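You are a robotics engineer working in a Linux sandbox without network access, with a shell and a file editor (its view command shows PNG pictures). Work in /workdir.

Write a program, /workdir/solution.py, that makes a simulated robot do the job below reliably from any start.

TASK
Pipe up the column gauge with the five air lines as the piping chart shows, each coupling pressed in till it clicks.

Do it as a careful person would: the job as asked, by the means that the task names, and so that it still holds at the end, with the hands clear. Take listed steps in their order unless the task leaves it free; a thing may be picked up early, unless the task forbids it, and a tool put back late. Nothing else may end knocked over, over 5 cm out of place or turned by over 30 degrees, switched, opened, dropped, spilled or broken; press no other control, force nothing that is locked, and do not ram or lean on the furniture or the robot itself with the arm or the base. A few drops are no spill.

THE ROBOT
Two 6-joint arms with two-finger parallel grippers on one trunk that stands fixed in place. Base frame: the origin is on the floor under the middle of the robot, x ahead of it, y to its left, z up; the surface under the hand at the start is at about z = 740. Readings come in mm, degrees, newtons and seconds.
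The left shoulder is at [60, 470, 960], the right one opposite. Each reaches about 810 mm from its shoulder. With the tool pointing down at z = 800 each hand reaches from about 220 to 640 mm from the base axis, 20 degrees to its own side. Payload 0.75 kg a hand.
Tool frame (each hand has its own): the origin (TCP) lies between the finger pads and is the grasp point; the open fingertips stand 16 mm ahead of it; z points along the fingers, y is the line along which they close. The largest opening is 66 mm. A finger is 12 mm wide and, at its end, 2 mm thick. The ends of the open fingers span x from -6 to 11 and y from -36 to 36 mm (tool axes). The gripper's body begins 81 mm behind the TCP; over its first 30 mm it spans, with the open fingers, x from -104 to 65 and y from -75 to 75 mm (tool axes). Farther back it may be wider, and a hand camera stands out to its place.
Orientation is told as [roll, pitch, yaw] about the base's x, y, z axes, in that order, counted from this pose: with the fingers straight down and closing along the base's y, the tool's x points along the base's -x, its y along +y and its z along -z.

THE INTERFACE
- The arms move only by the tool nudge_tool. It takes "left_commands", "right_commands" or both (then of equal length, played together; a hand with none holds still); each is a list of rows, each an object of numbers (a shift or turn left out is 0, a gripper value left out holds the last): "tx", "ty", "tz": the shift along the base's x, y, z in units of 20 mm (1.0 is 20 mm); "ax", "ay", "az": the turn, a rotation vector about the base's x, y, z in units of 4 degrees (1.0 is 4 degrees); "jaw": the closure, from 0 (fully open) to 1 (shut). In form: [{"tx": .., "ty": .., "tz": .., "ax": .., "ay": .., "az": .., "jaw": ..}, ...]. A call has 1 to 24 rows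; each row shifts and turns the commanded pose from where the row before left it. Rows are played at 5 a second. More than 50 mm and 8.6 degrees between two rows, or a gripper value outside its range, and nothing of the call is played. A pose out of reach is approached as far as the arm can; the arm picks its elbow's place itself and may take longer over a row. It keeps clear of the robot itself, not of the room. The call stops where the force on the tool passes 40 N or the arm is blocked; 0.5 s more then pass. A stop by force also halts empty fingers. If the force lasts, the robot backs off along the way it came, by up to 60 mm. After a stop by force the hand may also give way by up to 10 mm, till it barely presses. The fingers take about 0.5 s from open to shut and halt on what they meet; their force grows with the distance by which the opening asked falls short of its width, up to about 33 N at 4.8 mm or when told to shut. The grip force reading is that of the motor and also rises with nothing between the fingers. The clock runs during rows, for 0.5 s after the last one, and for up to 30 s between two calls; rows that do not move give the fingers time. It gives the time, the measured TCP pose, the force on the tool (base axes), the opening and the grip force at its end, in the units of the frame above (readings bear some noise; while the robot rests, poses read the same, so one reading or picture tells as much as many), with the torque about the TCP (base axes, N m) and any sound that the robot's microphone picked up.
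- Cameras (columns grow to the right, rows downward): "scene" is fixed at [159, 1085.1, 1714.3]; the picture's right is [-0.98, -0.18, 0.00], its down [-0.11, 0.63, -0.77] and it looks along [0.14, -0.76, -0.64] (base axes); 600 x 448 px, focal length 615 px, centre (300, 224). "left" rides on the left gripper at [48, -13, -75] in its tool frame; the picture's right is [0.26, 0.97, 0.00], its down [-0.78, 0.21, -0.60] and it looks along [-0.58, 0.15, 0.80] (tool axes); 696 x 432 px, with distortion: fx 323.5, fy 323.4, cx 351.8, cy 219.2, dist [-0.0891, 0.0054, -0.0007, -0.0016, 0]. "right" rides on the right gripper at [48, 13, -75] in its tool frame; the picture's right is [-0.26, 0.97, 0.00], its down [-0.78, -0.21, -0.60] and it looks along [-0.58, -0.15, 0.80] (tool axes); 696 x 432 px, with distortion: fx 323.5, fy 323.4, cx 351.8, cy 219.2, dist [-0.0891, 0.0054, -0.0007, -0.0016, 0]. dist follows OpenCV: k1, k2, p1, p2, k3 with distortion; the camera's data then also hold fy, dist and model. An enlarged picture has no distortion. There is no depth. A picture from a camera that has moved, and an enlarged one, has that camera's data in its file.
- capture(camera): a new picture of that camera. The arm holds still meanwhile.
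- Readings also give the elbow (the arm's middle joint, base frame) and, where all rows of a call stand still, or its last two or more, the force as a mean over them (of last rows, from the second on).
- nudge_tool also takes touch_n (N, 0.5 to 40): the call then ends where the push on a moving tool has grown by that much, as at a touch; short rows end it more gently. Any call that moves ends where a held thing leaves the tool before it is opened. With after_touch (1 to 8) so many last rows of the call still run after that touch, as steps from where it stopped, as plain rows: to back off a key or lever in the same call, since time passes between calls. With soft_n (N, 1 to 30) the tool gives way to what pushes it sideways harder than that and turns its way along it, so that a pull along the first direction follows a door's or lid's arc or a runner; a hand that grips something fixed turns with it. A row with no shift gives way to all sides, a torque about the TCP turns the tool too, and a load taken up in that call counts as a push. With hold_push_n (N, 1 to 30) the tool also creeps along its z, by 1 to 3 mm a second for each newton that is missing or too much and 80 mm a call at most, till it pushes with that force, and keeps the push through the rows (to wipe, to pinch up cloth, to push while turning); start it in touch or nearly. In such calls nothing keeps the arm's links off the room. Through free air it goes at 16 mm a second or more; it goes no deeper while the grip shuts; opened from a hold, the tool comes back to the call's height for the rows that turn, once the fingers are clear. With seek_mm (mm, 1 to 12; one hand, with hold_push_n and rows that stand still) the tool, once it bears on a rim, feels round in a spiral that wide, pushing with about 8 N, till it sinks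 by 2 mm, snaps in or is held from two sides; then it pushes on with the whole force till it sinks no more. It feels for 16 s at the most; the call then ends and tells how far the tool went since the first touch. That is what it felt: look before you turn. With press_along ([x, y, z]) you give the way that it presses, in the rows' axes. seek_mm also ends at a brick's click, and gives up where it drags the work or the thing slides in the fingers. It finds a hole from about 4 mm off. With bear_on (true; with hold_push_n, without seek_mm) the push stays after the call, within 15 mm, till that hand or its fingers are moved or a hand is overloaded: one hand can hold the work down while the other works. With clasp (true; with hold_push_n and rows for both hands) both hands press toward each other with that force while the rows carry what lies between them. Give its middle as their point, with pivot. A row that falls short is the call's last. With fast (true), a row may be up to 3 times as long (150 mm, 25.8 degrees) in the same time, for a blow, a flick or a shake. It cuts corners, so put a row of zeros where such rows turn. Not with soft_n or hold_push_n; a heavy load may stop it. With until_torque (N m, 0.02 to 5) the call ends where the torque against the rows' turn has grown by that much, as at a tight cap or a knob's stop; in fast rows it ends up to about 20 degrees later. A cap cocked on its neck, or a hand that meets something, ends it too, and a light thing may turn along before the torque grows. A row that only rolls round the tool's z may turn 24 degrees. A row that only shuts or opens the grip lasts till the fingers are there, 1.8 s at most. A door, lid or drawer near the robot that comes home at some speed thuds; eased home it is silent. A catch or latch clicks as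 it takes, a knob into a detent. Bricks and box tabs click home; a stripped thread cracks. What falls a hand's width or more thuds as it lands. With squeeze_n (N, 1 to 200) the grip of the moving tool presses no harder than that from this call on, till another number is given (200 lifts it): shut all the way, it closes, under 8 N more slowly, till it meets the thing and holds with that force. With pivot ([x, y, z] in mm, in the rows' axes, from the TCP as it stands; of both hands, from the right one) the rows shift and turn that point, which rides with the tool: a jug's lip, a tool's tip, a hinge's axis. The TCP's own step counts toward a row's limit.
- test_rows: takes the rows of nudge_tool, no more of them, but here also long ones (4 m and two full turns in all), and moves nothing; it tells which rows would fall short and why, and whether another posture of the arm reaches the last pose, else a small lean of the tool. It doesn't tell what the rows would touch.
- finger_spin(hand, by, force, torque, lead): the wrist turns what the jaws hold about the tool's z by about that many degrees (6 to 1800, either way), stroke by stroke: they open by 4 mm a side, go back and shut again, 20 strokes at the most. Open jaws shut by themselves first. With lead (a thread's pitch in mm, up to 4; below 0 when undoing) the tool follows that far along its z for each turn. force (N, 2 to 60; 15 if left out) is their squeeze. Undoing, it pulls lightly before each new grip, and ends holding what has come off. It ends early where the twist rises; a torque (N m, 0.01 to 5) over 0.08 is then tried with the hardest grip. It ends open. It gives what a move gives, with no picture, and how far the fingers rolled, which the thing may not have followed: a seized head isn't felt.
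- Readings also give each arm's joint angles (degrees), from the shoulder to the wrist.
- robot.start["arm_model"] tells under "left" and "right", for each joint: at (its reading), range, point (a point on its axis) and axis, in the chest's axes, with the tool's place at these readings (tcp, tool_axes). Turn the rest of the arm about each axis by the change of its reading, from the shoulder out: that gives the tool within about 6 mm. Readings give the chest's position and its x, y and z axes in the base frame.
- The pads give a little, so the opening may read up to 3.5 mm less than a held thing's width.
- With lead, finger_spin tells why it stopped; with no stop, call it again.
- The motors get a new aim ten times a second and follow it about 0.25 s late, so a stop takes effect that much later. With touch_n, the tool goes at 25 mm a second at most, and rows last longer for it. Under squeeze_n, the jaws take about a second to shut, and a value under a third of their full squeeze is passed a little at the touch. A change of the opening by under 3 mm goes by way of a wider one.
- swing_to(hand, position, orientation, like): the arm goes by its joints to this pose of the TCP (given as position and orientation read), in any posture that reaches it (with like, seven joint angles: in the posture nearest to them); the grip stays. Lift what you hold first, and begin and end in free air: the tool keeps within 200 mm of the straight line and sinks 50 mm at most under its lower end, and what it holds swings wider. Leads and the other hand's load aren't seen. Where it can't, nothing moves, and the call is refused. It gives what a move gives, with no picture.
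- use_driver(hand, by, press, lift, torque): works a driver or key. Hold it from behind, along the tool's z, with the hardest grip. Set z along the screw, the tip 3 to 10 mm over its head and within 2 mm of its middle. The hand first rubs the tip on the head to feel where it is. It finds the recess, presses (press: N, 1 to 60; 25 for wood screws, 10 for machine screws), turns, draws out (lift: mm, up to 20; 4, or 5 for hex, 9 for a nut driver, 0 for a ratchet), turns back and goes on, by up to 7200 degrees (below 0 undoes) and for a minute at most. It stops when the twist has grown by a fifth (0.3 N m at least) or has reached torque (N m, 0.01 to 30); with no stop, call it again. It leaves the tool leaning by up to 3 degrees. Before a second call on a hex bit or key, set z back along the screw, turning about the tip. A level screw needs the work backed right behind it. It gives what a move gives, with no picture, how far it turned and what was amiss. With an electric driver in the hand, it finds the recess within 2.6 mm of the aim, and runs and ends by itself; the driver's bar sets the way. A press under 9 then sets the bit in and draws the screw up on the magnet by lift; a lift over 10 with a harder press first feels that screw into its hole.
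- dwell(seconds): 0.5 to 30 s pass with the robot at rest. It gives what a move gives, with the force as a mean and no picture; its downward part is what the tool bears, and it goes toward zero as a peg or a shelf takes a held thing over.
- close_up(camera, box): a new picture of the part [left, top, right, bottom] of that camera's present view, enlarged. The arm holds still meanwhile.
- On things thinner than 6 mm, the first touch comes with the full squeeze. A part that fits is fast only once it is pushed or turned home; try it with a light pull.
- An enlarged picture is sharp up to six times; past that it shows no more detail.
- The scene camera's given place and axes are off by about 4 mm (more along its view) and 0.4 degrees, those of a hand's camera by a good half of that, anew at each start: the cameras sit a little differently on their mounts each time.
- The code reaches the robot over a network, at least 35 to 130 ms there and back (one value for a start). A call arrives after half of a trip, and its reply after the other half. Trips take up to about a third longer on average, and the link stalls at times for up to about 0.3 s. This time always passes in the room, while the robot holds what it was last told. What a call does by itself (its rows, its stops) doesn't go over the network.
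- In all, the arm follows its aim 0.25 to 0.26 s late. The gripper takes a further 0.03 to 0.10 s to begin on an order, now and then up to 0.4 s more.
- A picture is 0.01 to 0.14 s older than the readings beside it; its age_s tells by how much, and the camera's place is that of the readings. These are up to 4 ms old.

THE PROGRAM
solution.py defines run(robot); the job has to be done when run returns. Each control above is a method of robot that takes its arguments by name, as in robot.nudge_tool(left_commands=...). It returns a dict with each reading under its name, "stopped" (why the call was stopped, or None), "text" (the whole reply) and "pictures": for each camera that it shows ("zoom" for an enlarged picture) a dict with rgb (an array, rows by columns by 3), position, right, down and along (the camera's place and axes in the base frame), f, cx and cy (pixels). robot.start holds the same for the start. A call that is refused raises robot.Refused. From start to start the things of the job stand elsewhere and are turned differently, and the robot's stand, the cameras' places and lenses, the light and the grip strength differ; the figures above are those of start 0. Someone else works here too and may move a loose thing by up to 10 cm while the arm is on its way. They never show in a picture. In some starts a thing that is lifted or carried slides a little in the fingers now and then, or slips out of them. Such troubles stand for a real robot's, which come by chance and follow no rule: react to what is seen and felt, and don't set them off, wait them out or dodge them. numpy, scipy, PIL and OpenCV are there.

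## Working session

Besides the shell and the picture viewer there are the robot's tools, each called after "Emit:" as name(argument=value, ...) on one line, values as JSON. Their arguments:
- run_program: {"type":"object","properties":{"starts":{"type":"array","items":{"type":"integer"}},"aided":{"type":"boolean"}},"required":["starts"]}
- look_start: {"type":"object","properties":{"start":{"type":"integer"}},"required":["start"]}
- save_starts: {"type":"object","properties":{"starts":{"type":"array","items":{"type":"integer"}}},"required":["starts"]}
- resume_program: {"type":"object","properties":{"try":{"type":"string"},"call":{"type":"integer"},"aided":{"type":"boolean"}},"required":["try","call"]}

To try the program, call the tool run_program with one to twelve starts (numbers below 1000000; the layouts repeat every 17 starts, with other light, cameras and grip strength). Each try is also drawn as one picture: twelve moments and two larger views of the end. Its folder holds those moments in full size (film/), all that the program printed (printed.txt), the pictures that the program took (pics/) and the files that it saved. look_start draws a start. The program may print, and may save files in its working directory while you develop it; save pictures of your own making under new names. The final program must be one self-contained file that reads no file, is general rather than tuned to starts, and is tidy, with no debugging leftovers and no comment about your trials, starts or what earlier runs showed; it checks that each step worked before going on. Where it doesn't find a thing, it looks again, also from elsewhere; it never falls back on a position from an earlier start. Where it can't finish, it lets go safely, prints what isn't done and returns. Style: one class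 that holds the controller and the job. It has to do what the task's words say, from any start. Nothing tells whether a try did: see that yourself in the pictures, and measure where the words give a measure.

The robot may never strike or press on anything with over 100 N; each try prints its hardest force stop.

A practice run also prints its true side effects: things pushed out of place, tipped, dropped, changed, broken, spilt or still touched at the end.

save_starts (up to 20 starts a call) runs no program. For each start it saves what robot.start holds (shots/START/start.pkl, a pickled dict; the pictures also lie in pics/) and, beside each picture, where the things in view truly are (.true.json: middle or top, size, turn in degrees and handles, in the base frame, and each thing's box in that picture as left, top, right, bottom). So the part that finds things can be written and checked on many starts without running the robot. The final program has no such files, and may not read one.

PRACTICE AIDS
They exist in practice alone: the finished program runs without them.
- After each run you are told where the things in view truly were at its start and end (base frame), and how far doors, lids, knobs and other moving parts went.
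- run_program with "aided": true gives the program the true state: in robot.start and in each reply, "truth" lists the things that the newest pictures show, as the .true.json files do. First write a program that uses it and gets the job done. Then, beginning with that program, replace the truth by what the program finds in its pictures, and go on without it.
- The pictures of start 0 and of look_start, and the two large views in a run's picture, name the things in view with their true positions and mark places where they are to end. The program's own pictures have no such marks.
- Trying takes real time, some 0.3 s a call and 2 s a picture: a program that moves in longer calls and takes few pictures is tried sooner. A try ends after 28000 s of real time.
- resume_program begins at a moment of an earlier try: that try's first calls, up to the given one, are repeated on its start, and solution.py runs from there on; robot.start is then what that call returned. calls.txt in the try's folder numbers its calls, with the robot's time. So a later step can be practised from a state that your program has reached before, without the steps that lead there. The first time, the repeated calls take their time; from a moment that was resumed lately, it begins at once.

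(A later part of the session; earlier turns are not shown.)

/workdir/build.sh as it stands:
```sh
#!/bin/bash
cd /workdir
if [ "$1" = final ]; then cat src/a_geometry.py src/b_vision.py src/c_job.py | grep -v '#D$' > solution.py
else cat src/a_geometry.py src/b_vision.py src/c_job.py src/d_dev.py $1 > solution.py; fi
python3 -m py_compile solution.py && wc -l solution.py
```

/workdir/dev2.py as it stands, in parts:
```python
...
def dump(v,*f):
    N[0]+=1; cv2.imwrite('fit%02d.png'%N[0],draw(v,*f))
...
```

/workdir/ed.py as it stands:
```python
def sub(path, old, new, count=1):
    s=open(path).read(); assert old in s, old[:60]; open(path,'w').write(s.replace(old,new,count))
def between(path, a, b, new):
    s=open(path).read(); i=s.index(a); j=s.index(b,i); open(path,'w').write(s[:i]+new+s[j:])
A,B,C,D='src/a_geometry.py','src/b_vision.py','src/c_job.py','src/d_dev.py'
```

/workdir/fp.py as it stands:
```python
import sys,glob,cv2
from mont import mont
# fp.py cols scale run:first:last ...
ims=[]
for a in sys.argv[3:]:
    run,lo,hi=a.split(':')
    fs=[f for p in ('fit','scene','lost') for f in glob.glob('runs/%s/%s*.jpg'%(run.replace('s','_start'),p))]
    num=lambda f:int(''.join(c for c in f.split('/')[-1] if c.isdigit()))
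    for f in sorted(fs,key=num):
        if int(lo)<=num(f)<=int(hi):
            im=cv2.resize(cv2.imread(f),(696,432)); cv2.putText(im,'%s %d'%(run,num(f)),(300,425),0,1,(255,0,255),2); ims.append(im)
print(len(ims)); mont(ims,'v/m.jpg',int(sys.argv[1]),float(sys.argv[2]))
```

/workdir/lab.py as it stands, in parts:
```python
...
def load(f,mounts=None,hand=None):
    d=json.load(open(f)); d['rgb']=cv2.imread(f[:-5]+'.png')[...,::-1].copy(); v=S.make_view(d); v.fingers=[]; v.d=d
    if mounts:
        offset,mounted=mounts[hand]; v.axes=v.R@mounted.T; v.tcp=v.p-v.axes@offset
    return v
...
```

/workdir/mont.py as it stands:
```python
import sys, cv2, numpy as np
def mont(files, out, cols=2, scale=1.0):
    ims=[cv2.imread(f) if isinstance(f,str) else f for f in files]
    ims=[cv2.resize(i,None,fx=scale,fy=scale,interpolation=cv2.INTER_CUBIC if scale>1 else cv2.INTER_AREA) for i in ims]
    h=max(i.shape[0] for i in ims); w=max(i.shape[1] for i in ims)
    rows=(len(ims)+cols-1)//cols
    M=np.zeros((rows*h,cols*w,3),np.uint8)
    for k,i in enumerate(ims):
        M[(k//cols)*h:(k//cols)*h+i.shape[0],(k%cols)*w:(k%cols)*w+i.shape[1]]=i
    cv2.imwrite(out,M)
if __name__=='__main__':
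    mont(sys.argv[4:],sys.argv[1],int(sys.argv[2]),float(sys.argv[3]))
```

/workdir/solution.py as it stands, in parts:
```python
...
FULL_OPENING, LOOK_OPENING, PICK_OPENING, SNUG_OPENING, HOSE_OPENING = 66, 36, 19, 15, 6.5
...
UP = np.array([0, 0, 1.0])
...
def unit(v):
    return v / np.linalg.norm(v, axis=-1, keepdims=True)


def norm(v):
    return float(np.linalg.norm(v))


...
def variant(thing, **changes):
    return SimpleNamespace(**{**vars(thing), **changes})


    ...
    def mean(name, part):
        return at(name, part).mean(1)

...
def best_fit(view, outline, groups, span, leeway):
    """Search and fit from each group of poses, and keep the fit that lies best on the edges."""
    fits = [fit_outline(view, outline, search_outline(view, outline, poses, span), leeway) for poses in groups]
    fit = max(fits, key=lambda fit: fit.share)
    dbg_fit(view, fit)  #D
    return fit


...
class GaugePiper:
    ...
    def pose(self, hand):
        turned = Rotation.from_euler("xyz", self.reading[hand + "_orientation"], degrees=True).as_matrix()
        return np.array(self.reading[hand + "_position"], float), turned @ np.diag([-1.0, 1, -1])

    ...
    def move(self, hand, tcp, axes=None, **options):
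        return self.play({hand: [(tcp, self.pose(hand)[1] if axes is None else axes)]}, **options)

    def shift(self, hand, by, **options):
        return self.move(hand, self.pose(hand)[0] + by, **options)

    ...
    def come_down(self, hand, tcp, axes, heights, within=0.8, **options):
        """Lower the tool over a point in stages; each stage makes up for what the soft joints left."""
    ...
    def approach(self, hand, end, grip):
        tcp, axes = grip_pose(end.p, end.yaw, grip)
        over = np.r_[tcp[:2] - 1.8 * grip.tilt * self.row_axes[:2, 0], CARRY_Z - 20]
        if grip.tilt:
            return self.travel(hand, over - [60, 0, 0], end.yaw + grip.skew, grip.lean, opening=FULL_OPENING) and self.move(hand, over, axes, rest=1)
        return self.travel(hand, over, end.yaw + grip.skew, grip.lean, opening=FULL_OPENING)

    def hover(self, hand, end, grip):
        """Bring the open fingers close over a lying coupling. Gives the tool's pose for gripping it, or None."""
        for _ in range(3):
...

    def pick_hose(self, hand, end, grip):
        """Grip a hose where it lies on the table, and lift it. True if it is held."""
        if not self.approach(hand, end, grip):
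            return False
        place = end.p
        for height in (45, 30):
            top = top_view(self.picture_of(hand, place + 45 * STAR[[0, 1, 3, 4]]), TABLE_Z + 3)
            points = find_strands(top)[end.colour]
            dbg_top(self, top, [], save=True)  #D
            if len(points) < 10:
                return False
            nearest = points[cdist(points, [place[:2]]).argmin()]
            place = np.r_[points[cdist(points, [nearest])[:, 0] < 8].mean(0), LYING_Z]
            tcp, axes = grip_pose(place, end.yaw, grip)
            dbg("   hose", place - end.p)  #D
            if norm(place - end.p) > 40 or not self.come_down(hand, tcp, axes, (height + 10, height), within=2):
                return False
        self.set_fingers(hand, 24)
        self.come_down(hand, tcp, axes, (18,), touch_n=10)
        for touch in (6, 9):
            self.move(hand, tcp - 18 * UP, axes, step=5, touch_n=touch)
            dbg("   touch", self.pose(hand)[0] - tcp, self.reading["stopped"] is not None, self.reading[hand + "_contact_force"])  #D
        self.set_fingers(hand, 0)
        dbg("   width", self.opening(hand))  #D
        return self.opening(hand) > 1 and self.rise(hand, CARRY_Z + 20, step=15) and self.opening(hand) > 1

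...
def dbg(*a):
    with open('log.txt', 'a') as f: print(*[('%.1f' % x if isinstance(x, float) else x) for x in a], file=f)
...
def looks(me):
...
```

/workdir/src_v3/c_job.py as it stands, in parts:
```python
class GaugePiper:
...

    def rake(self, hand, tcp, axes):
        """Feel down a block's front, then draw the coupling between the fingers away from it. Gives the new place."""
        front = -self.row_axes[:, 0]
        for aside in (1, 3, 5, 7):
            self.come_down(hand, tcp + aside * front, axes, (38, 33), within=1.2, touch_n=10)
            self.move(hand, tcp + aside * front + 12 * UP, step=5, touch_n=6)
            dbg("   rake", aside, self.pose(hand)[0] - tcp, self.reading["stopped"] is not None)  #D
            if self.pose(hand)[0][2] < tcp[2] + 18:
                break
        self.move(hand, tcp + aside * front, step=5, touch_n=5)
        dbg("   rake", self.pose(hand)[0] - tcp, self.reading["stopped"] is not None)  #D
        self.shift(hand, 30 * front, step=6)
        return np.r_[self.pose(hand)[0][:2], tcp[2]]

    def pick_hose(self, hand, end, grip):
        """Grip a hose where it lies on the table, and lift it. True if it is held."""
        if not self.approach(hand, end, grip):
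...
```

Emit:
run_program(starts=[104,45,22,46,12,2], aided=true)

```text
start 104: the program ran to its end; ended at 342 s after 356 calls; force stops 0; side effects: none; picture: runs/027_start104/film.png
truly, at the start (base frame, mm): black air line middle [363.0, 237.0, 743.0]; black coupling middle [394.0, 406.0, 747.0], turned -19.0 degrees; black coupling middle [331.0, 69.0, 747.0], turned -15.0 degrees; blue air line middle [377.0, -252.0, 743.0]; blue coupling middle [382.0, -70.0, 747.0], turned -3.0 degrees; blue coupling middle [373.0, -433.0, 747.0], turned -3.0 degrees; yellow air line middle [359.0, -6.0, 742.0]; yellow coupling middle [399.0, 273.0, 747.0], turned -15.0 degrees; yellow coupling middle [319.0, -284.0, 747.0], turned -14.0 degrees; red air line middle [321.0, 179.0, 743.0]; red coupling middle [338.0, 390.0, 747.0], turned -6.0 degrees; red coupling middle [304.0, -32.0, 747.0], turned -6.0 degrees; green air line middle [370.0, -6.0, 744.0]; green coupling middle [357.0, 264.0, 747.0], turned -82.0 degrees; green coupling middle [359.0, -277.0, 747.0], turned -5.0 degrees
truly, at the end (base frame, mm): black air line middle [367.0, 237.0, 743.0]; black coupling middle [402.0, 405.0, 747.0], turned 174.0 degrees; black coupling middle [331.0, 69.0, 747.0], turned -6.0 degrees; blue air line middle [381.0, -248.0, 743.0]; blue coupling middle [394.0, -67.0, 747.0], turned 176.0 degrees; blue coupling middle [374.0, -429.0, 747.0], turned 102.0 degrees; yellow air line middle [377.0, 17.0, 742.0]; yellow coupling middle [444.0, 285.0, 747.0], turned 22.0 degrees; yellow coupling middle [326.0, -257.0, 747.0], turned 29.0 degrees; red air line middle [321.0, 179.0, 743.0]; red coupling middle [338.0, 390.0, 747.0], turned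 -6.0 degrees; red coupling middle [304.0, -32.0, 747.0], turned -6.0 degrees; green air line middle [361.0, -3.0, 744.0]; green coupling middle [360.0, 269.0, 747.0], turned -179.0 degrees; green coupling middle [359.0, -273.0, 747.0], turned 7.0 degrees
Not done: the black line is not in port BLOW or A.
Not done: the blue line is not in port B or AIR.
Not done: the yellow line is not in port 1 or RING.
Not done: the red line is not in port 2 or BORE.
Not done: the green line is not in port 3 or WIDTH.
RESULT 0 misses 2 0

start 45: the program ran to its end; ended at 342 s after 341 calls; force stops 0; side effects: none; picture: runs/027_start45/film.png
truly, at the start (base frame, mm): black air line middle [432.0, 254.0, 743.0]; black coupling middle [442.0, 425.0, 747.0], turned -6.0 degrees; black coupling middle [421.0, 82.0, 747.0], turned -6.0 degrees; blue air line middle [383.0, -252.0, 744.0]; blue coupling middle [320.0, -83.0, 747.0], turned -77.0 degrees; blue coupling middle [447.0, -422.0, 747.0], turned 17.0 degrees; yellow air line middle [450.0, -11.0, 742.0]; yellow coupling middle [448.0, 271.0, 747.0], turned -2.0 degrees; yellow coupling middle [452.0, -292.0, 747.0], turned -2.0 degrees; red air line middle [347.0, -42.0, 743.0]; red coupling middle [351.0, 169.0, 747.0], turned -5.0 degrees; red coupling middle [327.0, -252.0, 747.0], turned -6.0 degrees; green air line middle [377.0, 15.0, 743.0]; green coupling middle [385.0, 286.0, 747.0], turned -4.0 degrees; green coupling middle [366.0, -256.0, 747.0], turned -155.0 degrees
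truly, at the end (base frame, mm): black air line middle [426.0, 255.0, 743.0]; black coupling middle [443.0, 425.0, 747.0], turned 176.0 degrees; black coupling middle [434.0, 84.0, 747.0], turned -172.0 degrees; blue air line middle [381.0, -254.0, 744.0]; blue coupling middle [319.0, -83.0, 747.0], turned -161.0 degrees; blue coupling middle [451.0, -421.0, 747.0], turned 22.0 degrees; yellow air line middle [421.0, -57.0, 743.0]; yellow coupling middle [445.0, 201.0, 747.0], turned -34.0 degrees; yellow coupling middle [369.0, -299.0, 747.0], turned 140.0 degrees; red air line middle [346.0, -42.0, 743.0]; red coupling middle [351.0, 169.0, 747.0], turned -3.0 degrees; red coupling middle [327.0, -252.0, 747.0], turned -8.0 degrees; green air line middle [376.0, 14.0, 743.0]; green coupling middle [383.0, 286.0, 747.0], turned -3.0 degrees; green coupling middle [360.0, -257.0, 747.0], turned 180.0 degrees
Not done: the black line is not in port BLOW or A.
Not done: the blue line is not in port B or AIR.
Not done: the yellow line is not in port 1 or RING.
Not done: the red line is not in port 2 or BORE.
Not done: the green line is not in port 3 or WIDTH.
RESULT 0 misses 0 0

start 22: the program ran to its end; ended at 372 s after 373 calls; force stops 0; side effects: none; picture: runs/027_start22/film.png
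truly, at the start (base frame, mm): black air line middle [346.0, 295.0, 743.0]; black coupling middle [369.0, 465.0, 747.0], turned -7.0 degrees; black coupling middle [325.0, 124.0, 747.0], turned -6.0 degrees; blue air line middle [307.0, -182.0, 743.0]; blue coupling middle [323.0, -2.0, 747.0], turned -11.0 degrees; blue coupling middle [292.0, -363.0, 747.0], turned -9.0 degrees; yellow air line middle [450.0, -27.0, 742.0]; yellow coupling middle [468.0, 254.0, 747.0], turned -6.0 degrees; yellow coupling middle [432.0, -308.0, 747.0], turned -6.0 degrees; red air line middle [329.0, -86.0, 745.0]; red coupling middle [346.0, 29.0, 747.0], turned -84.0 degrees; red coupling middle [376.0, -252.0, 747.0], turned 171.0 degrees; green air line middle [404.0, 59.0, 744.0]; green coupling middle [433.0, 328.0, 747.0], turned -7.0 degrees; green coupling middle [414.0, -207.0, 747.0], turned -154.0 degrees
truly, at the end (base frame, mm): black air line middle [346.0, 295.0, 743.0]; black coupling middle [369.0, 465.0, 747.0], turned -7.0 degrees; black coupling middle [325.0, 124.0, 747.0], turned -6.0 degrees; blue air line middle [307.0, -182.0, 743.0]; blue coupling middle [323.0, -2.0, 747.0], turned -9.0 degrees; blue coupling middle [292.0, -363.0, 747.0], turned -7.0 degrees; yellow air line middle [438.0, 19.0, 742.0]; yellow coupling middle [484.0, 295.0, 747.0], turned -12.0 degrees; yellow coupling middle [424.0, -261.0, 747.0], turned 172.0 degrees; red air line middle [329.0, -86.0, 745.0]; red coupling middle [346.0, 30.0, 747.0], turned -84.0 degrees; red coupling middle [376.0, -252.0, 747.0], turned 171.0 degrees; green air line middle [403.0, 59.0, 744.0]; green coupling middle [431.0, 328.0, 747.0], turned -7.0 degrees; green coupling middle [412.0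, -208.0, 747.0], turned -156.0 degrees
Not done: the black line is not in port BLOW or A.
Not done: the blue line is not in port B or AIR.
Not done: the yellow line is not in port 1 or RING.
Not done: the red line is not in port 2 or BORE.
Not done: the green line is not in port 3 or WIDTH.
RESULT 0 misses 2 0

start 46: the program ran to its end; ended at 376 s after 356 calls; force stops 0; side effects: none; picture: runs/027_start46/film.png
truly, at the start (base frame, mm): black air line middle [286.0, 245.0, 743.0]; black coupling middle [284.0, 417.0, 747.0], turned -2.0 degrees; black coupling middle [288.0, 74.0, 747.0], turned -2.0 degrees; blue air line middle [405.0, -182.0, 745.0]; blue coupling middle [449.0, -8.0, 747.0], turned 166.0 degrees; blue coupling middle [386.0, -362.0, 747.0], turned -6.0 degrees; yellow air line middle [458.0, -18.0, 742.0]; yellow coupling middle [472.0, 263.0, 747.0], turned -5.0 degrees; yellow coupling middle [445.0, -299.0, 747.0], turned -5.0 degrees; red air line middle [399.0, 126.0, 744.0]; red coupling middle [351.0, 331.0, 747.0], turned 6.0 degrees; red coupling middle [436.0, -79.0, 747.0], turned -178.0 degrees; green air line middle [392.0, 25.0, 742.0]; green coupling middle [430.0, 293.0, 747.0], turned -8.0 degrees; green coupling middle [354.0, -243.0, 747.0], turned -14.0 degrees
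truly, at the end (base frame, mm): black air line middle [286.0, 245.0, 743.0]; black coupling middle [284.0, 417.0, 747.0], turned -2.0 degrees; black coupling middle [288.0, 74.0, 747.0], turned -2.0 degrees; blue air line middle [407.0, -182.0, 744.0]; blue coupling middle [448.0, -6.0, 747.0], turned 168.0 degrees; blue coupling middle [389.0, -363.0, 747.0], turned -5.0 degrees; yellow air line middle [441.0, -162.0, 744.0]; yellow coupling middle [493.0, 107.0, 747.0], turned -12.0 degrees; yellow coupling middle [399.0, -431.0, 747.0], turned 86.0 degrees; red air line middle [399.0, 127.0, 744.0]; red coupling middle [353.0, 332.0, 747.0], turned -172.0 degrees; red coupling middle [442.0, -79.0, 747.0], turned 6.0 degrees; green air line middle [392.0, 25.0, 742.0]; green coupling middle [430.0, 293.0, 747.0], turned -7.0 degrees; green coupling middle [354.0, -243.0, 747.0], turned -14.0 degrees
Not done: the black line is not in port BLOW or A.
Not done: the blue line is not in port B or AIR.
Not done: the yellow line is not in port 1 or RING.
Not done: the red line is not in port 2 or BORE.
Not done: the green line is not in port 3 or WIDTH.
RESULT 0 misses 2 0

start 12: the program ran to its end; ended at 349 s after 344 calls; force stops 0; side effects: none; picture: runs/027_start12/film.png
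truly, at the start (base frame, mm): black air line middle [286.0, 245.0, 743.0]; black coupling middle [284.0, 417.0, 747.0], turned -2.0 degrees; black coupling middle [288.0, 74.0, 747.0], turned -2.0 degrees; blue air line middle [405.0, -182.0, 745.0]; blue coupling middle [449.0, -8.0, 747.0], turned 166.0 degrees; blue coupling middle [386.0, -362.0, 747.0], turned -6.0 degrees; yellow air line middle [458.0, -18.0, 742.0]; yellow coupling middle [472.0, 263.0, 747.0], turned -5.0 degrees; yellow coupling middle [445.0, -299.0, 747.0], turned -5.0 degrees; red air line middle [399.0, 126.0, 744.0]; red coupling middle [351.0, 331.0, 747.0], turned 6.0 degrees; red coupling middle [436.0, -79.0, 747.0], turned -178.0 degrees; green air line middle [392.0, 25.0, 742.0]; green coupling middle [430.0, 293.0, 747.0], turned -8.0 degrees; green coupling middle [354.0, -243.0, 747.0], turned -14.0 degrees
truly, at the end (base frame, mm): black air line middle [286.0, 245.0, 743.0]; black coupling middle [284.0, 417.0, 747.0], turned -2.0 degrees; black coupling middle [288.0, 74.0, 747.0], turned -2.0 degrees; blue air line middle [408.0, -182.0, 744.0]; blue coupling middle [450.0, -6.0, 747.0], turned 167.0 degrees; blue coupling middle [387.0, -362.0, 747.0], turned -6.0 degrees; yellow air line middle [385.0, -130.0, 744.0]; yellow coupling middle [329.0, 132.0, 747.0], turned -177.0 degrees; yellow coupling middle [406.0, -389.0, 747.0], turned -14.0 degrees; red air line middle [399.0, 127.0, 744.0]; red coupling middle [350.0, 332.0, 747.0], turned -169.0 degrees; red coupling middle [444.0, -79.0, 747.0], turned 5.0 degrees; green air line middle [392.0, 25.0, 742.0]; green coupling middle [430.0, 293.0, 747.0], turned -7.0 degrees; green coupling middle [354.0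, -243.0, 747.0], turned -14.0 degrees
Not done: the black line is not in port BLOW or A.
Not done: the blue line is not in port B or AIR.
Not done: the yellow line is not in port 1 or RING.
Not done: the red line is not in port 2 or BORE.
Not done: the green line is not in port 3 or WIDTH.
RESULT 0 misses 0 0

start 2: the program ran to its end; ended at 382 s after 369 calls; force stops 0; side effects: none; picture: runs/027_start2/film.png
truly, at the start (base frame, mm): black air line middle [363.0, 237.0, 743.0]; black coupling middle [394.0, 406.0, 747.0], turned -19.0 degrees; black coupling middle [331.0, 69.0, 747.0], turned -15.0 degrees; blue air line middle [377.0, -252.0, 743.0]; blue coupling middle [382.0, -70.0, 747.0], turned -3.0 degrees; blue coupling middle [373.0, -433.0, 747.0], turned -3.0 degrees; yellow air line middle [359.0, -6.0, 742.0]; yellow coupling middle [399.0, 273.0, 747.0], turned -15.0 degrees; yellow coupling middle [319.0, -284.0, 747.0], turned -14.0 degrees; red air line middle [321.0, 178.0, 743.0]; red coupling middle [338.0, 389.0, 747.0], turned -6.0 degrees; red coupling middle [304.0, -32.0, 747.0], turned -6.0 degrees; green air line middle [370.0, -6.0, 744.0]; green coupling middle [357.0, 264.0, 747.0], turned -82.0 degrees; green coupling middle [359.0, -277.0, 747.0], turned -5.0 degrees
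truly, at the end (base frame, mm): black air line middle [363.0, 237.0, 743.0]; black coupling middle [395.0, 406.0, 747.0], turned -11.0 degrees; black coupling middle [326.0, 70.0, 747.0], turned 170.0 degrees; blue air line middle [380.0, -251.0, 743.0]; blue coupling middle [396.0, -71.0, 747.0], turned 175.0 degrees; blue coupling middle [374.0, -432.0, 747.0], turned 1.0 degrees; yellow air line middle [382.0, 15.0, 743.0]; yellow coupling middle [446.0, 288.0, 747.0], turned 179.0 degrees; yellow coupling middle [327.0, -261.0, 747.0], turned -2.0 degrees; red air line middle [321.0, 178.0, 743.0]; red coupling middle [338.0, 389.0, 747.0], turned -6.0 degrees; red coupling middle [304.0, -32.0, 747.0], turned -6.0 degrees; green air line middle [370.0, -4.0, 744.0]; green coupling middle [356.0, 266.0, 747.0], turned -173.0 degrees; green coupling middle [359.0, -273.0, 747.0], turned 174.0 degrees
Not done: the black line is not in port BLOW or A.
Not done: the blue line is not in port B or AIR.
Not done: the yellow line is not in port 1 or RING.
Not done: the red line is not in port 2 or BORE.
Not done: the green line is not in port 3 or WIDTH.
RESULT 0 misses 2 0
```

```bash
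cd /workdir; for d in runs/027*; do echo == $d; awk '/^NEAR/{p=1} /^SURVEY/{p=0} p' $d/log.txt | grep -v "lying\|fit " | sed 's/  */ /g; s/-> .*lean/lean/' | cut -c1-90 | tr '\n' '|' | sed 's/NEAR/\nNEAR/g'; echo; done; ls -la runs/027*/looks.pkl
```

```text
== runs/027_start104

NEAR [ -46.7 -273.3 -35. ] -68.9|STEP right yellow [ 441.3 -292.2] lean 33 skew 0 tilt 20 tail 0| down miss [-0.8 -1.8 -1.5] 0| down miss [ 0.3 -0.2 -2. ] 1| down miss [ 0.9 -0.1 0.2] 0| touch [-0.4 -0.1 0. ] True [-1.7, -0.2, 3.2]| width 12.8|
NEAR [-47.4 301.8 -35. ] 90.1|STEP left yellow [444.8 282.9] lean 33 skew 0 tilt 20 tail 0| down miss [-0.9 0.5 -1.7] 0| down miss [ 0.5 -0.6 -1.4] 1| PICK FAILED|
NEAR [-47.6 300.5 -35. ] 90.7|STEP left yellow [444.6 281.6] lean 0 skew 0 tilt 20 tail 0| down miss [-1.1 -0.4 -1. ] 1| down miss [ 0.3 -0.2 -2.1] 2| PICK FAILED|
== runs/027_start12

NEAR [ -47.1 -267.7 -35. ] -89.1|STEP right yellow [ 489.2 -291.7] lean 33 skew 0 tilt 20 tail 0| down miss [-1.3 -0.6 -1.7] 1| down miss [-0.2 0.4 -2.5] 0| down miss [-0.1 -0.9 -2.7] 1| touch [-0.1 1.5 4.2] True [-1.7, -0.9, -0.4]| touch [-0.4 1.1 -0.9] False [-3.6, -1.3, 2.0]| width 12.2|
NEAR [-44.8 119.2 -35. ] 77.9|STEP left yellow [492. 95.2] lean 18 skew 0 tilt 20 tail 0| down miss [-0.6 2.4 -1.4] 0| down miss [ 0.5 -0.7 -0.1] 0| down miss [ 0.2 0.9 -0.7] 0| touch [ 0.3 -0.3 -2.2] True [-0.6, 1.2, -0.3]| width 13.2|
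== runs/027_start2

NEAR [ -50.2 -265.8 -35. ] -68.6|STEP right yellow [ 438.2 -285.6] lean 33 skew 0 tilt 20 tail 0| down miss [-1.2 -0.9 -0.2] 0| down miss [ 0.8 1.1 -2.7] 3| down miss [ 1. -2. 0.6] 3| touch [0.1 2. 3.9] True [-1.0, -0.5, 0.2]| touch [0.1 2.1 2.2] False [-3.9, -0.8, 7.3]| width 13.6|
NEAR [-47.8 304.5 -35. ] 82.5|STEP left yellow [444.7 284.7] lean 33 skew 0 tilt 20 tail 0| down miss [-1.1 0.6 -0.8] 0| down miss [ 0.2 0.1 -1.3] 1| down miss [ 0.3 1.1 -2.1] 0| touch [-0.2 -0.4 4. ] True [-0.8, 0.3, -1.6]| touch [-0. -1.3 2.8] False [-6.1, 1.3, 5.9]| width 0.0| then 0.0| PICK FAILED|
NEAR [-44.4 303. -35. ] 85.6|STEP left yellow [448.1 283.2] lean 0 skew 0 tilt 20 tail 0| down miss [-2. 0.2 -0.2] 0| down miss [-0.5 0.9 -2.7] 1| PICK FAILED|
== runs/027_start22

NEAR [ -49.6 -264.2 -35. ] -100.6|STEP right yellow [ 496.3 -280.2] lean 0 skew 0 tilt 20 tail 0| down miss [-0.2 2. 1.6] 1| down miss [ 0.7 -0.2 -2.3] 0| down miss [ 0.2 -0.5 1.8] 3| touch [-0.1 0.8 0.4] False [-0.9, -0.9, 2.0]| width 12.6|
NEAR [-54.3 309.3 -35. ] 94.7|STEP left yellow [489.2 293.3] lean 33 skew 0 tilt 20 tail 0| down miss [-0.3 0.5 -1.5] 0| down miss [ 0.3 -0. 0.1] 2| down miss [ 0.5 0.5 -1.3] 0| touch [-0.9 1. -1. ] True [0.5, 0.9, -1.8]| width 0.2| then 0.2| PICK FAILED|
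NEAR [-53.4 313.2 -35. ] 83.7|STEP left yellow [490. 297.2] lean 0 skew 0 tilt 20 tail 0| down miss [-2.1 -0.5 -1.3] 1| down miss [0.2 1.3 0.6] 3| down miss [ 0.2 0.5 -1. ] 2| touch [-0.1 -0.8 8.8] True [-1.5, 0.6, 4.4]| touch [ 4. -1.4 9.9] True [-0.3, 0.3, 4.0]| PICK FAILED|
== runs/027_start45

NEAR [ -54.1 -264.7 -35. ] -97.8|STEP right yellow [ 494.7 -333.1] lean 0 skew 0 tilt 20 tail 0| down miss [-2. 0.2 -0.1] 0| down miss [ 1.8 0.3 -1.8] 2| down miss [-0.9 0.2 -0.4] 1| touch [ 1.1 -0.3 1.3] True [-0.3, 0.1, 2.7]| width 12.8|
NEAR [-47.7 296. -35. ] 66.4|STEP left yellow [491.6 227.6] lean 33 skew 0 tilt 20 tail 0| down miss [-0.1 0.8 1.3] 0| down miss [ 1.1 0.1 -0.8] 1| down miss [ 0.3 -0.8 -0.9] 0| touch [ 2.4 -1.2 0.6] True [-0.1, -1.3, 2.0]| width 12.8|
== runs/027_start46

NEAR [ -52.6 -289.9 -35. ] -93.4|STEP right yellow [ 487.1 -313.8] lean 33 skew 0 tilt 20 tail 0| down miss [-0.3 -0.7 -0.6] 0| down miss [ 0.2 0.6 -2.6] 2| down miss [-0.4 -0.5 -0.9] 0| touch [ 0.7 0.4 -2.4] False [0.0, -1.1, 0.6]| width 12.6|
NEAR [-44.5 123.3 -35. ] 75.1|STEP left yellow [496.4 99.4] lean 18 skew 0 tilt 20 tail 0| down miss [ 1.5 -0.5 -0.3] 0| down miss [1.1 0.6 0.8] 0| PICK FAILED|
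NEAR [-43.9 123.2 -35. ] 75.1|STEP left yellow [497.1 99.3] lean 0 skew 0 tilt 20 tail 0| down miss [-1.2 -0.9 0.8] 0| down miss [1. 1.2 0.8] 0| PICK FAILED|
-rw-r--r-- 1 agent agent 36306489 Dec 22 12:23 runs/027_start104/looks.pkl
-rw-r--r-- 1 agent agent 36306489 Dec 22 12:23 runs/027_start12/looks.pkl
-rw-r--r-- 1 agent agent 36306489 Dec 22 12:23 runs/027_start2/looks.pkl
-rw-r--r-- 1 agent agent 36306489 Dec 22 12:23 runs/027_start22/looks.pkl
-rw-r--r-- 1 agent agent 36306489 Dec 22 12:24 runs/027_start45/looks.pkl
-rw-r--r-- 1 agent agent 36306489 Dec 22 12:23 runs/027_start46/looks.pkl
```

```bash
cd /workdir && for s in 104 22 46 2; do echo == $s; grep -n "^SURVEY\|^NEAR\|FAILED" runs/027_start$s/log.txt | cut -c1-40 | tail -8 | tr '\n' '|'; echo; done; sed -n '322,346p' runs/027_start104/calls.txt | cut -c1-200; python3 fp.py 3 0.8 027s104:300:345 027s22:312:365 027s46:300:345
```

```text
== 104
81:SURVEY call 264 t=246 real 391 bla(33|89:SURVEY call 296 t=283 real 456 bla(40|90:NEAR [-47.4 301.8 -35. ] 90.1|97:  PICK FAILED|98:SURVEY call 324 t=310 real 493 bla(32|99:NEAR [-47.6 300.5 -35. ] 90.7|106:  PICK FAILED|107:SURVEY call 356 t=341 real 532 bla(3|
== 22
81:SURVEY call 267 t=258 real 402 bla(37|89:SURVEY call 302 t=298 real 473 bla(37|90:NEAR [-54.3 309.3 -35. ] 94.7|101:  PICK FAILED|102:SURVEY call 334 t=331 real 521 bla(3|103:NEAR [-53.4 313.2 -35. ] 83.7|113:  PICK FAILED|114:SURVEY call 373 t=371 real 576 bla(3|
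== 46
82:SURVEY call 260 t=266 real 437 bla(29|90:SURVEY call 300 t=311 real 522 bla(28|91:NEAR [-44.5 123.3 -35. ] 75.1|98:  PICK FAILED|99:SURVEY call 327 t=342 real 558 bla(28|100:NEAR [-43.9 123.2 -35. ] 75.1|107:  PICK FAILED|108:SURVEY call 356 t=375 real 602 bla(2|
== 2
85:SURVEY call 275 t=277 real 499 bla(32|93:SURVEY call 308 t=316 real 580 bla(32|94:NEAR [-47.8 304.5 -35. ] 82.5|106:  PICK FAILED|107:SURVEY call 340 t=351 real 631 bla(3|108:NEAR [-44.4 303.  -35. ] 85.6|115:  PICK FAILED|116:SURVEY call 369 t=382 real 669 bla(3|
322 310.4 s close_up
323 310.4 s close_up
324 310.5 s close_up
325 315.1 s nudge_tool
326 318.1 s nudge_tool
327 319.4 s nudge_tool
328 319.5 s close_up
329 320.6 s nudge_tool
330 321.4 s nudge_tool
331 322.1 s nudge_tool
332 323.0 s nudge_tool
333 323.0 s close_up
334 324.1 s nudge_tool
335 324.9 s nudge_tool
336 325.6 s nudge_tool
337 326.4 s nudge_tool
338 327.3 s nudge_tool
339 328.1 s nudge_tool
340 329.2 s nudge_tool
341 329.9 s nudge_tool
342 331.1 s nudge_tool
343 332.0 s nudge_tool
344 332.8 s nudge_tool
345 336.1 s nudge_tool
346 337.1 s nudge_tool
10
```

View /workdir/v/m.jpg

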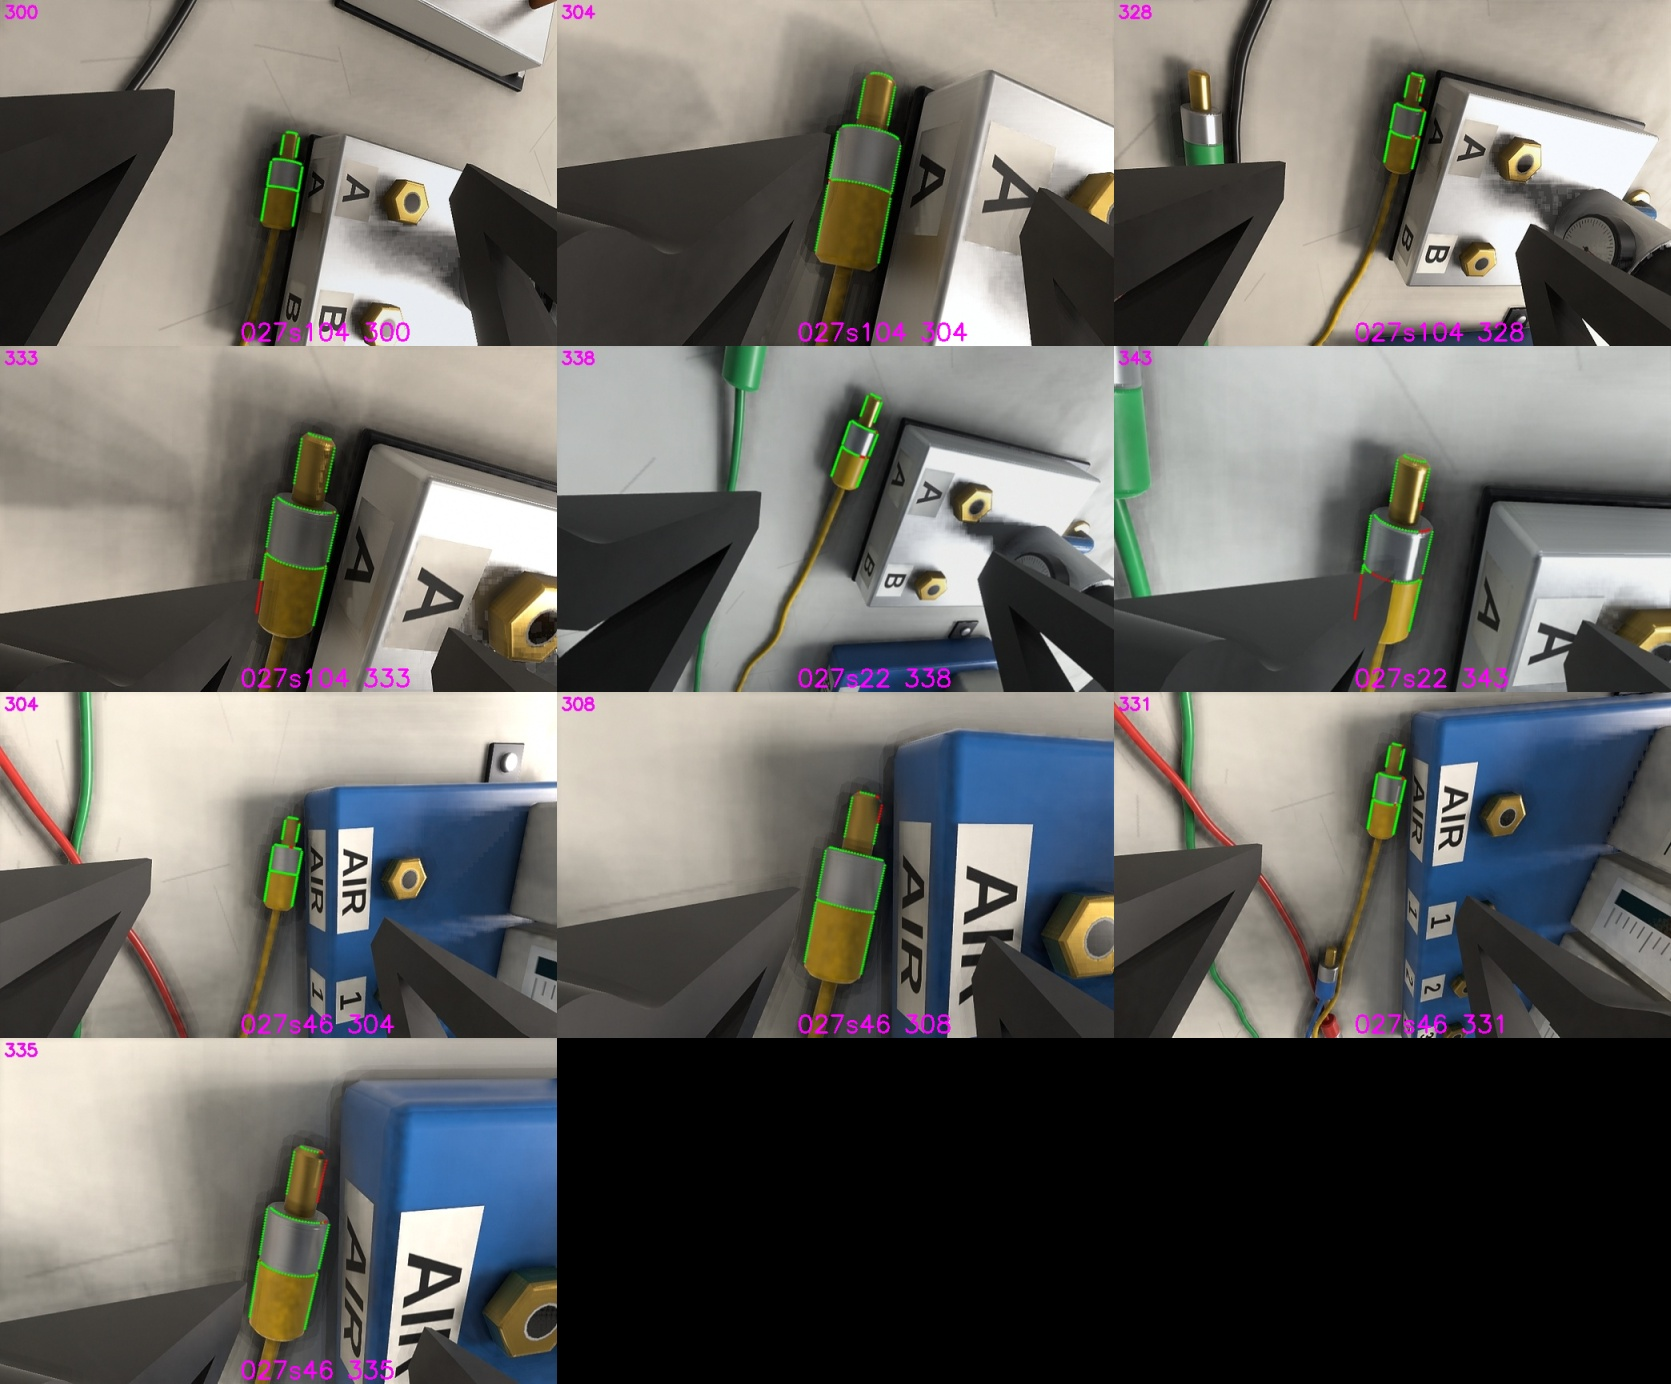

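```bash
cd /workdir && python3 - <<'EOF'
from ed import *
sub(C, """        if grip.tilt:
            self.come_down(hand, tcp - 12 * self.row_axes[:, 0], axes, (30, 18), within=2.5, opening=PICK_OPENING)
        self.move(hand, tcp + 18 * UP, axes, opening=PICK_OPENING, rest=1)
        if not self.come_down(hand, tcp, axes, (13, 8), within=1.2, touch_n=15):
            return False
""", """        if grip.tilt:
            tcp = self.rake(hand, tcp, axes)
        elif not (self.move(hand, tcp + 18 * UP, axes, opening=PICK_OPENING, rest=1)
                  and self.come_down(hand, tcp, axes, (13, 8), within=1.2, touch_n=15)):
            return False
""")
sub(C, """    def pick_hose(self""", '''    def rake(self, hand, tcp, axes):
        """Slide the fingers down a block's front and draw the coupling between them away from it. Gives the new place."""
        front = -self.row_axes[:, 0]
        self.come_down(hand, tcp + 12 * front, axes, (30, 18), within=2.5, opening=PICK_OPENING)
        self.move(hand, tcp + 18 * UP - front, step=5, touch_n=8)
        dbg("   rake", self.pose(hand)[0] - tcp, self.reading["stopped"] is not None, self.reading[hand + "_contact_force"])  #D
        for _ in range(3):
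            self.shift(hand, (tcp[2] - self.pose(hand)[0][2]) * UP, step=5, touch_n=7)
            dbg("   rake", self.pose(hand)[0] - tcp, self.reading["stopped"] is not None, self.reading[hand + "_contact_force"])  #D
            if self.pose(hand)[0][2] < tcp[2] + 5:
                break
        self.shift(hand, 35 * front, step=6)
        dbg("   rake", self.pose(hand)[0] - tcp, self.reading["stopped"] is not None, self.reading[hand + "_contact_force"])  #D
        return np.r_[self.pose(hand)[0][:2], tcp[2]]

    def pick_hose(self''')
EOF
./build.sh; nproc; cat > g1.py <<'EOF'
import solution as S, numpy as np, pickle, glob, cv2
from types import SimpleNamespace as NS
from multiprocessing import Pool
S.dbg_fit=lambda *a:0
def glared(view, place, most):
    glare=(view.rgb.min(2)>215).astype(np.uint8)
    scale=view.f[0]/((place-view.p)@view.R[:,2])
    _,labels,stats,_=cv2.connectedComponentsWithStats(glare,connectivity=4)
    keep=(glare>0)&(stats[labels,cv2.CC_STAT_AREA]<most*scale**2)
    return np.where(keep[...,None],np.uint8([255,225,130]),view.rgb)
def one(f):
    out=[]
    for k,d in enumerate(pickle.load(open(f,'rb'))):
        v=NS(**d['view']); v.im=None; place=d['place']; axes=d['leaning']@d['axes']; span=7
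        depths=np.linspace(-span,span,3).reshape(3,-1); groups=[[(place+x*S.unit(place-v.p),axes) for x in g] for g in depths]
        r={}
        for name,rgb in (('plain',v.rgb),('all',glared(v,place,1e9)),('small',glared(v,place,200))):
            fit=S.best_fit(S.variant(v,rgb=rgb),S.nut_outline,groups,span,(10,10,10,6,6,10)); r[name]=(fit.share,fit.p,fit.R)
        out.append(dict(f=f,k=k,port=d['port'],stand=d['stand'],place=place,eye=v.p,r=r))
    return out
if __name__=='__main__':
    with Pool(6) as p: R=sum(p.map(one,sorted(glob.glob('runs/027*/looks.pkl'))),[])
    pickle.dump(R,open('v/g1.pkl','wb')); print(len(R))
EOF
time python3 g1.py; cat > g2.py <<'EOF'
import numpy as np,pickle,collections
R=pickle.load(open('v/g1.pkl','rb')); G=collections.defaultdict(list)
for r in R: G[r['f'],r['port']].append(r)
def pick(r,names):
    a=r['r'][names[0]]
    return a if a[0]>.75 else max((r['r'][n] for n in names),key=lambda x:x[0])
res=collections.defaultdict(list)
for key,g in G.items():
    best=[pick(r,('plain','all','small')) for r in g]
    # reference: meeting point of the rays, depth weighted by share
    A=np.zeros((3,3)); b=np.zeros(3)
    for r,x in zip(g,best):
        u=x[1]-r['eye']; u/=np.linalg.norm(u); s=.6+12*max(.92-x[0],0); W=(np.eye(3)-np.outer(u,u))/1**2+np.outer(u,u)/(1+s*s); A+=W; b+=W@x[1]
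    ref=np.linalg.solve(A,b)
    for r in g:
        u=ref-r['eye']; u/=np.linalg.norm(u)
        for names in (('plain',),('plain','all'),('plain','small'),('plain','all','small')):
            x=pick(r,names); res[names].append((x[0],(x[1]-ref)@u))
        if r['r']['plain'][0]<.75: print(key[0][14:-10],key[1],r['stand'],*['%s %.2f %+.1f'%(n,x[0],(x[1]-ref)@u) for n,x in r['r'].items()])
for n,v in res.items():
    v=np.array(v); ok=v[:,0]>.55; print(n,'accepted',ok.mean().round(2),'|err| pct',np.percentile(abs(v[ok,1]),[50,90,97,100]).round(1))
    for lo,hi in((.55,.65),(.65,.75),(.75,.85),(.85,1.1)):
        m=(v[:,0]>lo)&(v[:,0]<=hi); print('    ',lo,m.sum(),'mean %.1f rms %.1f'%(v[m,1].mean(),np.sqrt((v[m,1]**2).mean())))
EOF
python3 g2.py
```

```text
1582 solution.py
2
240
104 B (8, -14, 14) plain 0.53 -1.3 all 0.28 +2.3 small 0.54 -1.2
104 RING (0, 0, 11) plain 0.69 -0.2 all 0.69 -0.2 small 0.69 -0.2
104 RING (8, 14, 14) plain 0.62 +2.1 all 0.63 -4.5 small 0.63 -4.5
12 BORE (33, 16, 24) plain 0.14 +12.9 all 0.60 -6.1 small 0.15 +13.1
12 BORE (0, 0, 11) plain 0.17 +12.3 all 0.56 -4.5 small 0.21 +6.2
12 BORE (8, -14, 14) plain 0.37 +8.4 all 0.40 +12.7 small 0.27 +20.4
12 BORE (8, 14, 14) plain 0.15 +8.4 all 0.63 -2.1 small 0.24 +3.1
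12 3 (8, -14, 14) plain 0.71 +0.5 all 0.78 +1.3 small 0.77 +0.7
12 RING (33, 16, 24) plain 0.41 +0.7 all 0.66 +0.5 small 0.66 +0.5
12 RING (0, 0, 11) plain 0.48 -0.3 all 0.65 +0.4 small 0.65 +0.4
12 RING (8, -14, 14) plain 0.44 -5.4 all 0.67 -3.2 small 0.67 -3.2
12 RING (8, 14, 14) plain 0.44 +0.7 all 0.65 +0.6 small 0.65 +0.6
12 WIDTH (33, 16, 24) plain 0.65 +1.3 all 0.69 -4.8 small 0.69 -4.8
12 WIDTH (8, 14, 14) plain 0.61 +1.2 all 0.73 +2.2 small 0.73 +2.2
2 B (0, 0, 11) plain 0.68 -0.5 all 0.69 +6.0 small 0.64 +0.4
2 B (8, -14, 14) plain 0.38 -3.4 all 0.45 +1.3 small 0.38 -3.4
2 BORE (33, 16, 24) plain 0.18 +20.7 all 0.21 +3.0 small 0.21 +3.0
2 BORE (0, 0, 11) plain 0.28 +8.4 all 0.37 +7.8 small 0.37 +7.8
2 BORE (8, 14, 14) plain 0.35 +0.8 all 0.30 -1.9 small 0.30 -1.9
2 RING (33, 16, 24) plain 0.36 -0.7 all 0.64 -0.0 small 0.64 -0.0
2 RING (0, 0, 11) plain 0.35 -5.3 all 0.73 -1.5 small 0.73 -1.5
2 RING (8, -14, 14) plain 0.30 -8.5 all 0.68 +0.4 small 0.68 +0.4
2 RING (8, 14, 14) plain 0.36 -5.1 all 0.63 +0.9 small 0.63 +0.9
2 WIDTH (8, 14, 14) plain 0.65 +1.0 all 0.85 +1.4 small 0.85 +1.4
22 BORE (0, 0, 11) plain 0.57 +0.5 all 0.76 +1.3 small 0.76 +1.3
22 BORE (8, -14, 14) plain 0.66 +0.6 all 0.60 +1.1 small 0.60 +1.1
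22 BORE (8, 14, 14) plain 0.63 +0.4 all 0.63 +8.5 small 0.63 +8.5
22 3 (8, -14, 14) plain 0.61 +2.7 all 0.84 +2.9 small 0.84 +2.9
22 RING (33, 16, 24) plain 0.45 +8.1 all 0.94 -0.0 small 0.94 -0.0
22 RING (0, 0, 11) plain 0.38 +9.5 all 0.71 -0.3 small 0.71 -0.3
22 RING (8, 14, 14) plain 0.31 +4.8 all 0.54 +11.3 small 0.54 +11.3
22 WIDTH (33, 16, 24) plain 0.47 -2.7 all 0.89 +0.3 small 0.89 +0.3
22 WIDTH (8, 14, 14) plain 0.36 -1.2 all 0.72 +0.7 small 0.72 +0.7
45 B (0, 0, 11) plain 0.64 -0.4 all 0.47 +6.7 small 0.60 -0.1
45 B (8, -14, 14) plain 0.29 +1.0 all 0.40 +4.2 small 0.52 +0.2
45 RING (33, 16, 24) plain 0.67 +0.3 all 0.67 +0.3 small 0.67 +0.3
45 RING (8, -14, 14) plain 0.72 +0.8 all 0.77 +1.2 small 0.77 +1.2
45 RING (8, 14, 14) plain 0.51 -2.8 all 0.64 -2.6 small 0.64 -2.6
46 A (8, -14, 14) plain 0.31 -4.8 all 0.53 -0.1 small 0.30 -5.6
46 B (0, 0, 11) plain 0.62 -0.2 all 0.71 -1.0 small 0.64 -0.2
46 B (8, -14, 14) plain 0.26 -5.6 all 0.33 +2.7 small 0.26 -5.6
46 BORE (33, 16, 24) plain 0.31 +0.2 all 0.78 -0.7 small 0.78 -0.7
46 BORE (0, 0, 11) plain 0.29 +2.7 all 0.82 +1.6 small 0.80 -0.2
46 BORE (8, -14, 14) plain 0.23 +9.7 all 0.61 -0.1 small 0.61 -0.1
46 BORE (8, 14, 14) plain 0.47 -4.1 all 0.85 -0.6 small 0.85 -0.6
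46 3 (8, -14, 14) plain 0.52 +1.3 all 0.74 +1.1 small 0.68 -0.1
46 RING (33, 16, 24) plain 0.42 +0.5 all 1.00 +0.6 small 1.00 +0.6
46 RING (0, 0, 11) plain 0.29 +2.9 all 0.55 -5.7 small 0.55 -5.7
46 RING (8, -14, 14) plain 0.52 -3.1 all 0.86 -0.8 small 0.86 -0.8
46 RING (8, 14, 14) plain 0.35 -4.6 all 0.54 -4.3 small 0.64 -0.4
46 WIDTH (33, 16, 24) plain 0.48 -8.9 all 0.53 -0.4 small 0.53 -0.4
46 WIDTH (0, 0, 11) plain 0.64 +0.2 all 0.80 -0.1 small 0.80 -0.1
46 WIDTH (8, 14, 14) plain 0.45 -3.1 all 0.77 +1.5 small 0.77 +1.5
('plain',) accepted 0.85 |err| pct [0.4 1.  1.5 2.7]
     0.55 10 mean 0.9 rms 1.3
     0.65 6 mean 0.3 rms 0.5
     0.75 15 mean 0.2 rms 0.9
     0.85 172 mean -0.0 rms 0.6
('plain', 'all') accepted 0.95 |err| pct [0.4 1.4 3.  6.1]
     0.55 13 mean -1.8 rms 3.1
     0.65 14 mean 0.1 rms 2.4
     0.75 25 mean 0.5 rms 1.2
     0.85 176 mean -0.0 rms 0.6
('plain', 'small') accepted 0.94 |err| pct [0.4 1.2 2.  5.7]
     0.55 12 mean -1.0 rms 2.3
     0.65 13 mean -0.5 rms 1.8
     0.75 25 mean 0.4 rms 1.1
     0.85 176 mean -0.0 rms 0.6
('plain', 'all', 'small') accepted 0.95 |err| pct [0.4 1.4 3.  6.1]
     0.55 14 mean -1.7 rms 3.0
     0.65 14 mean 0.1 rms 2.4
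     0.75 25 mean 0.5 rms 1.2
     0.85 176 mean -0.0 rms 0.6
real	0m42.959s
user	1m11.476s
sys	0m13.090s
```

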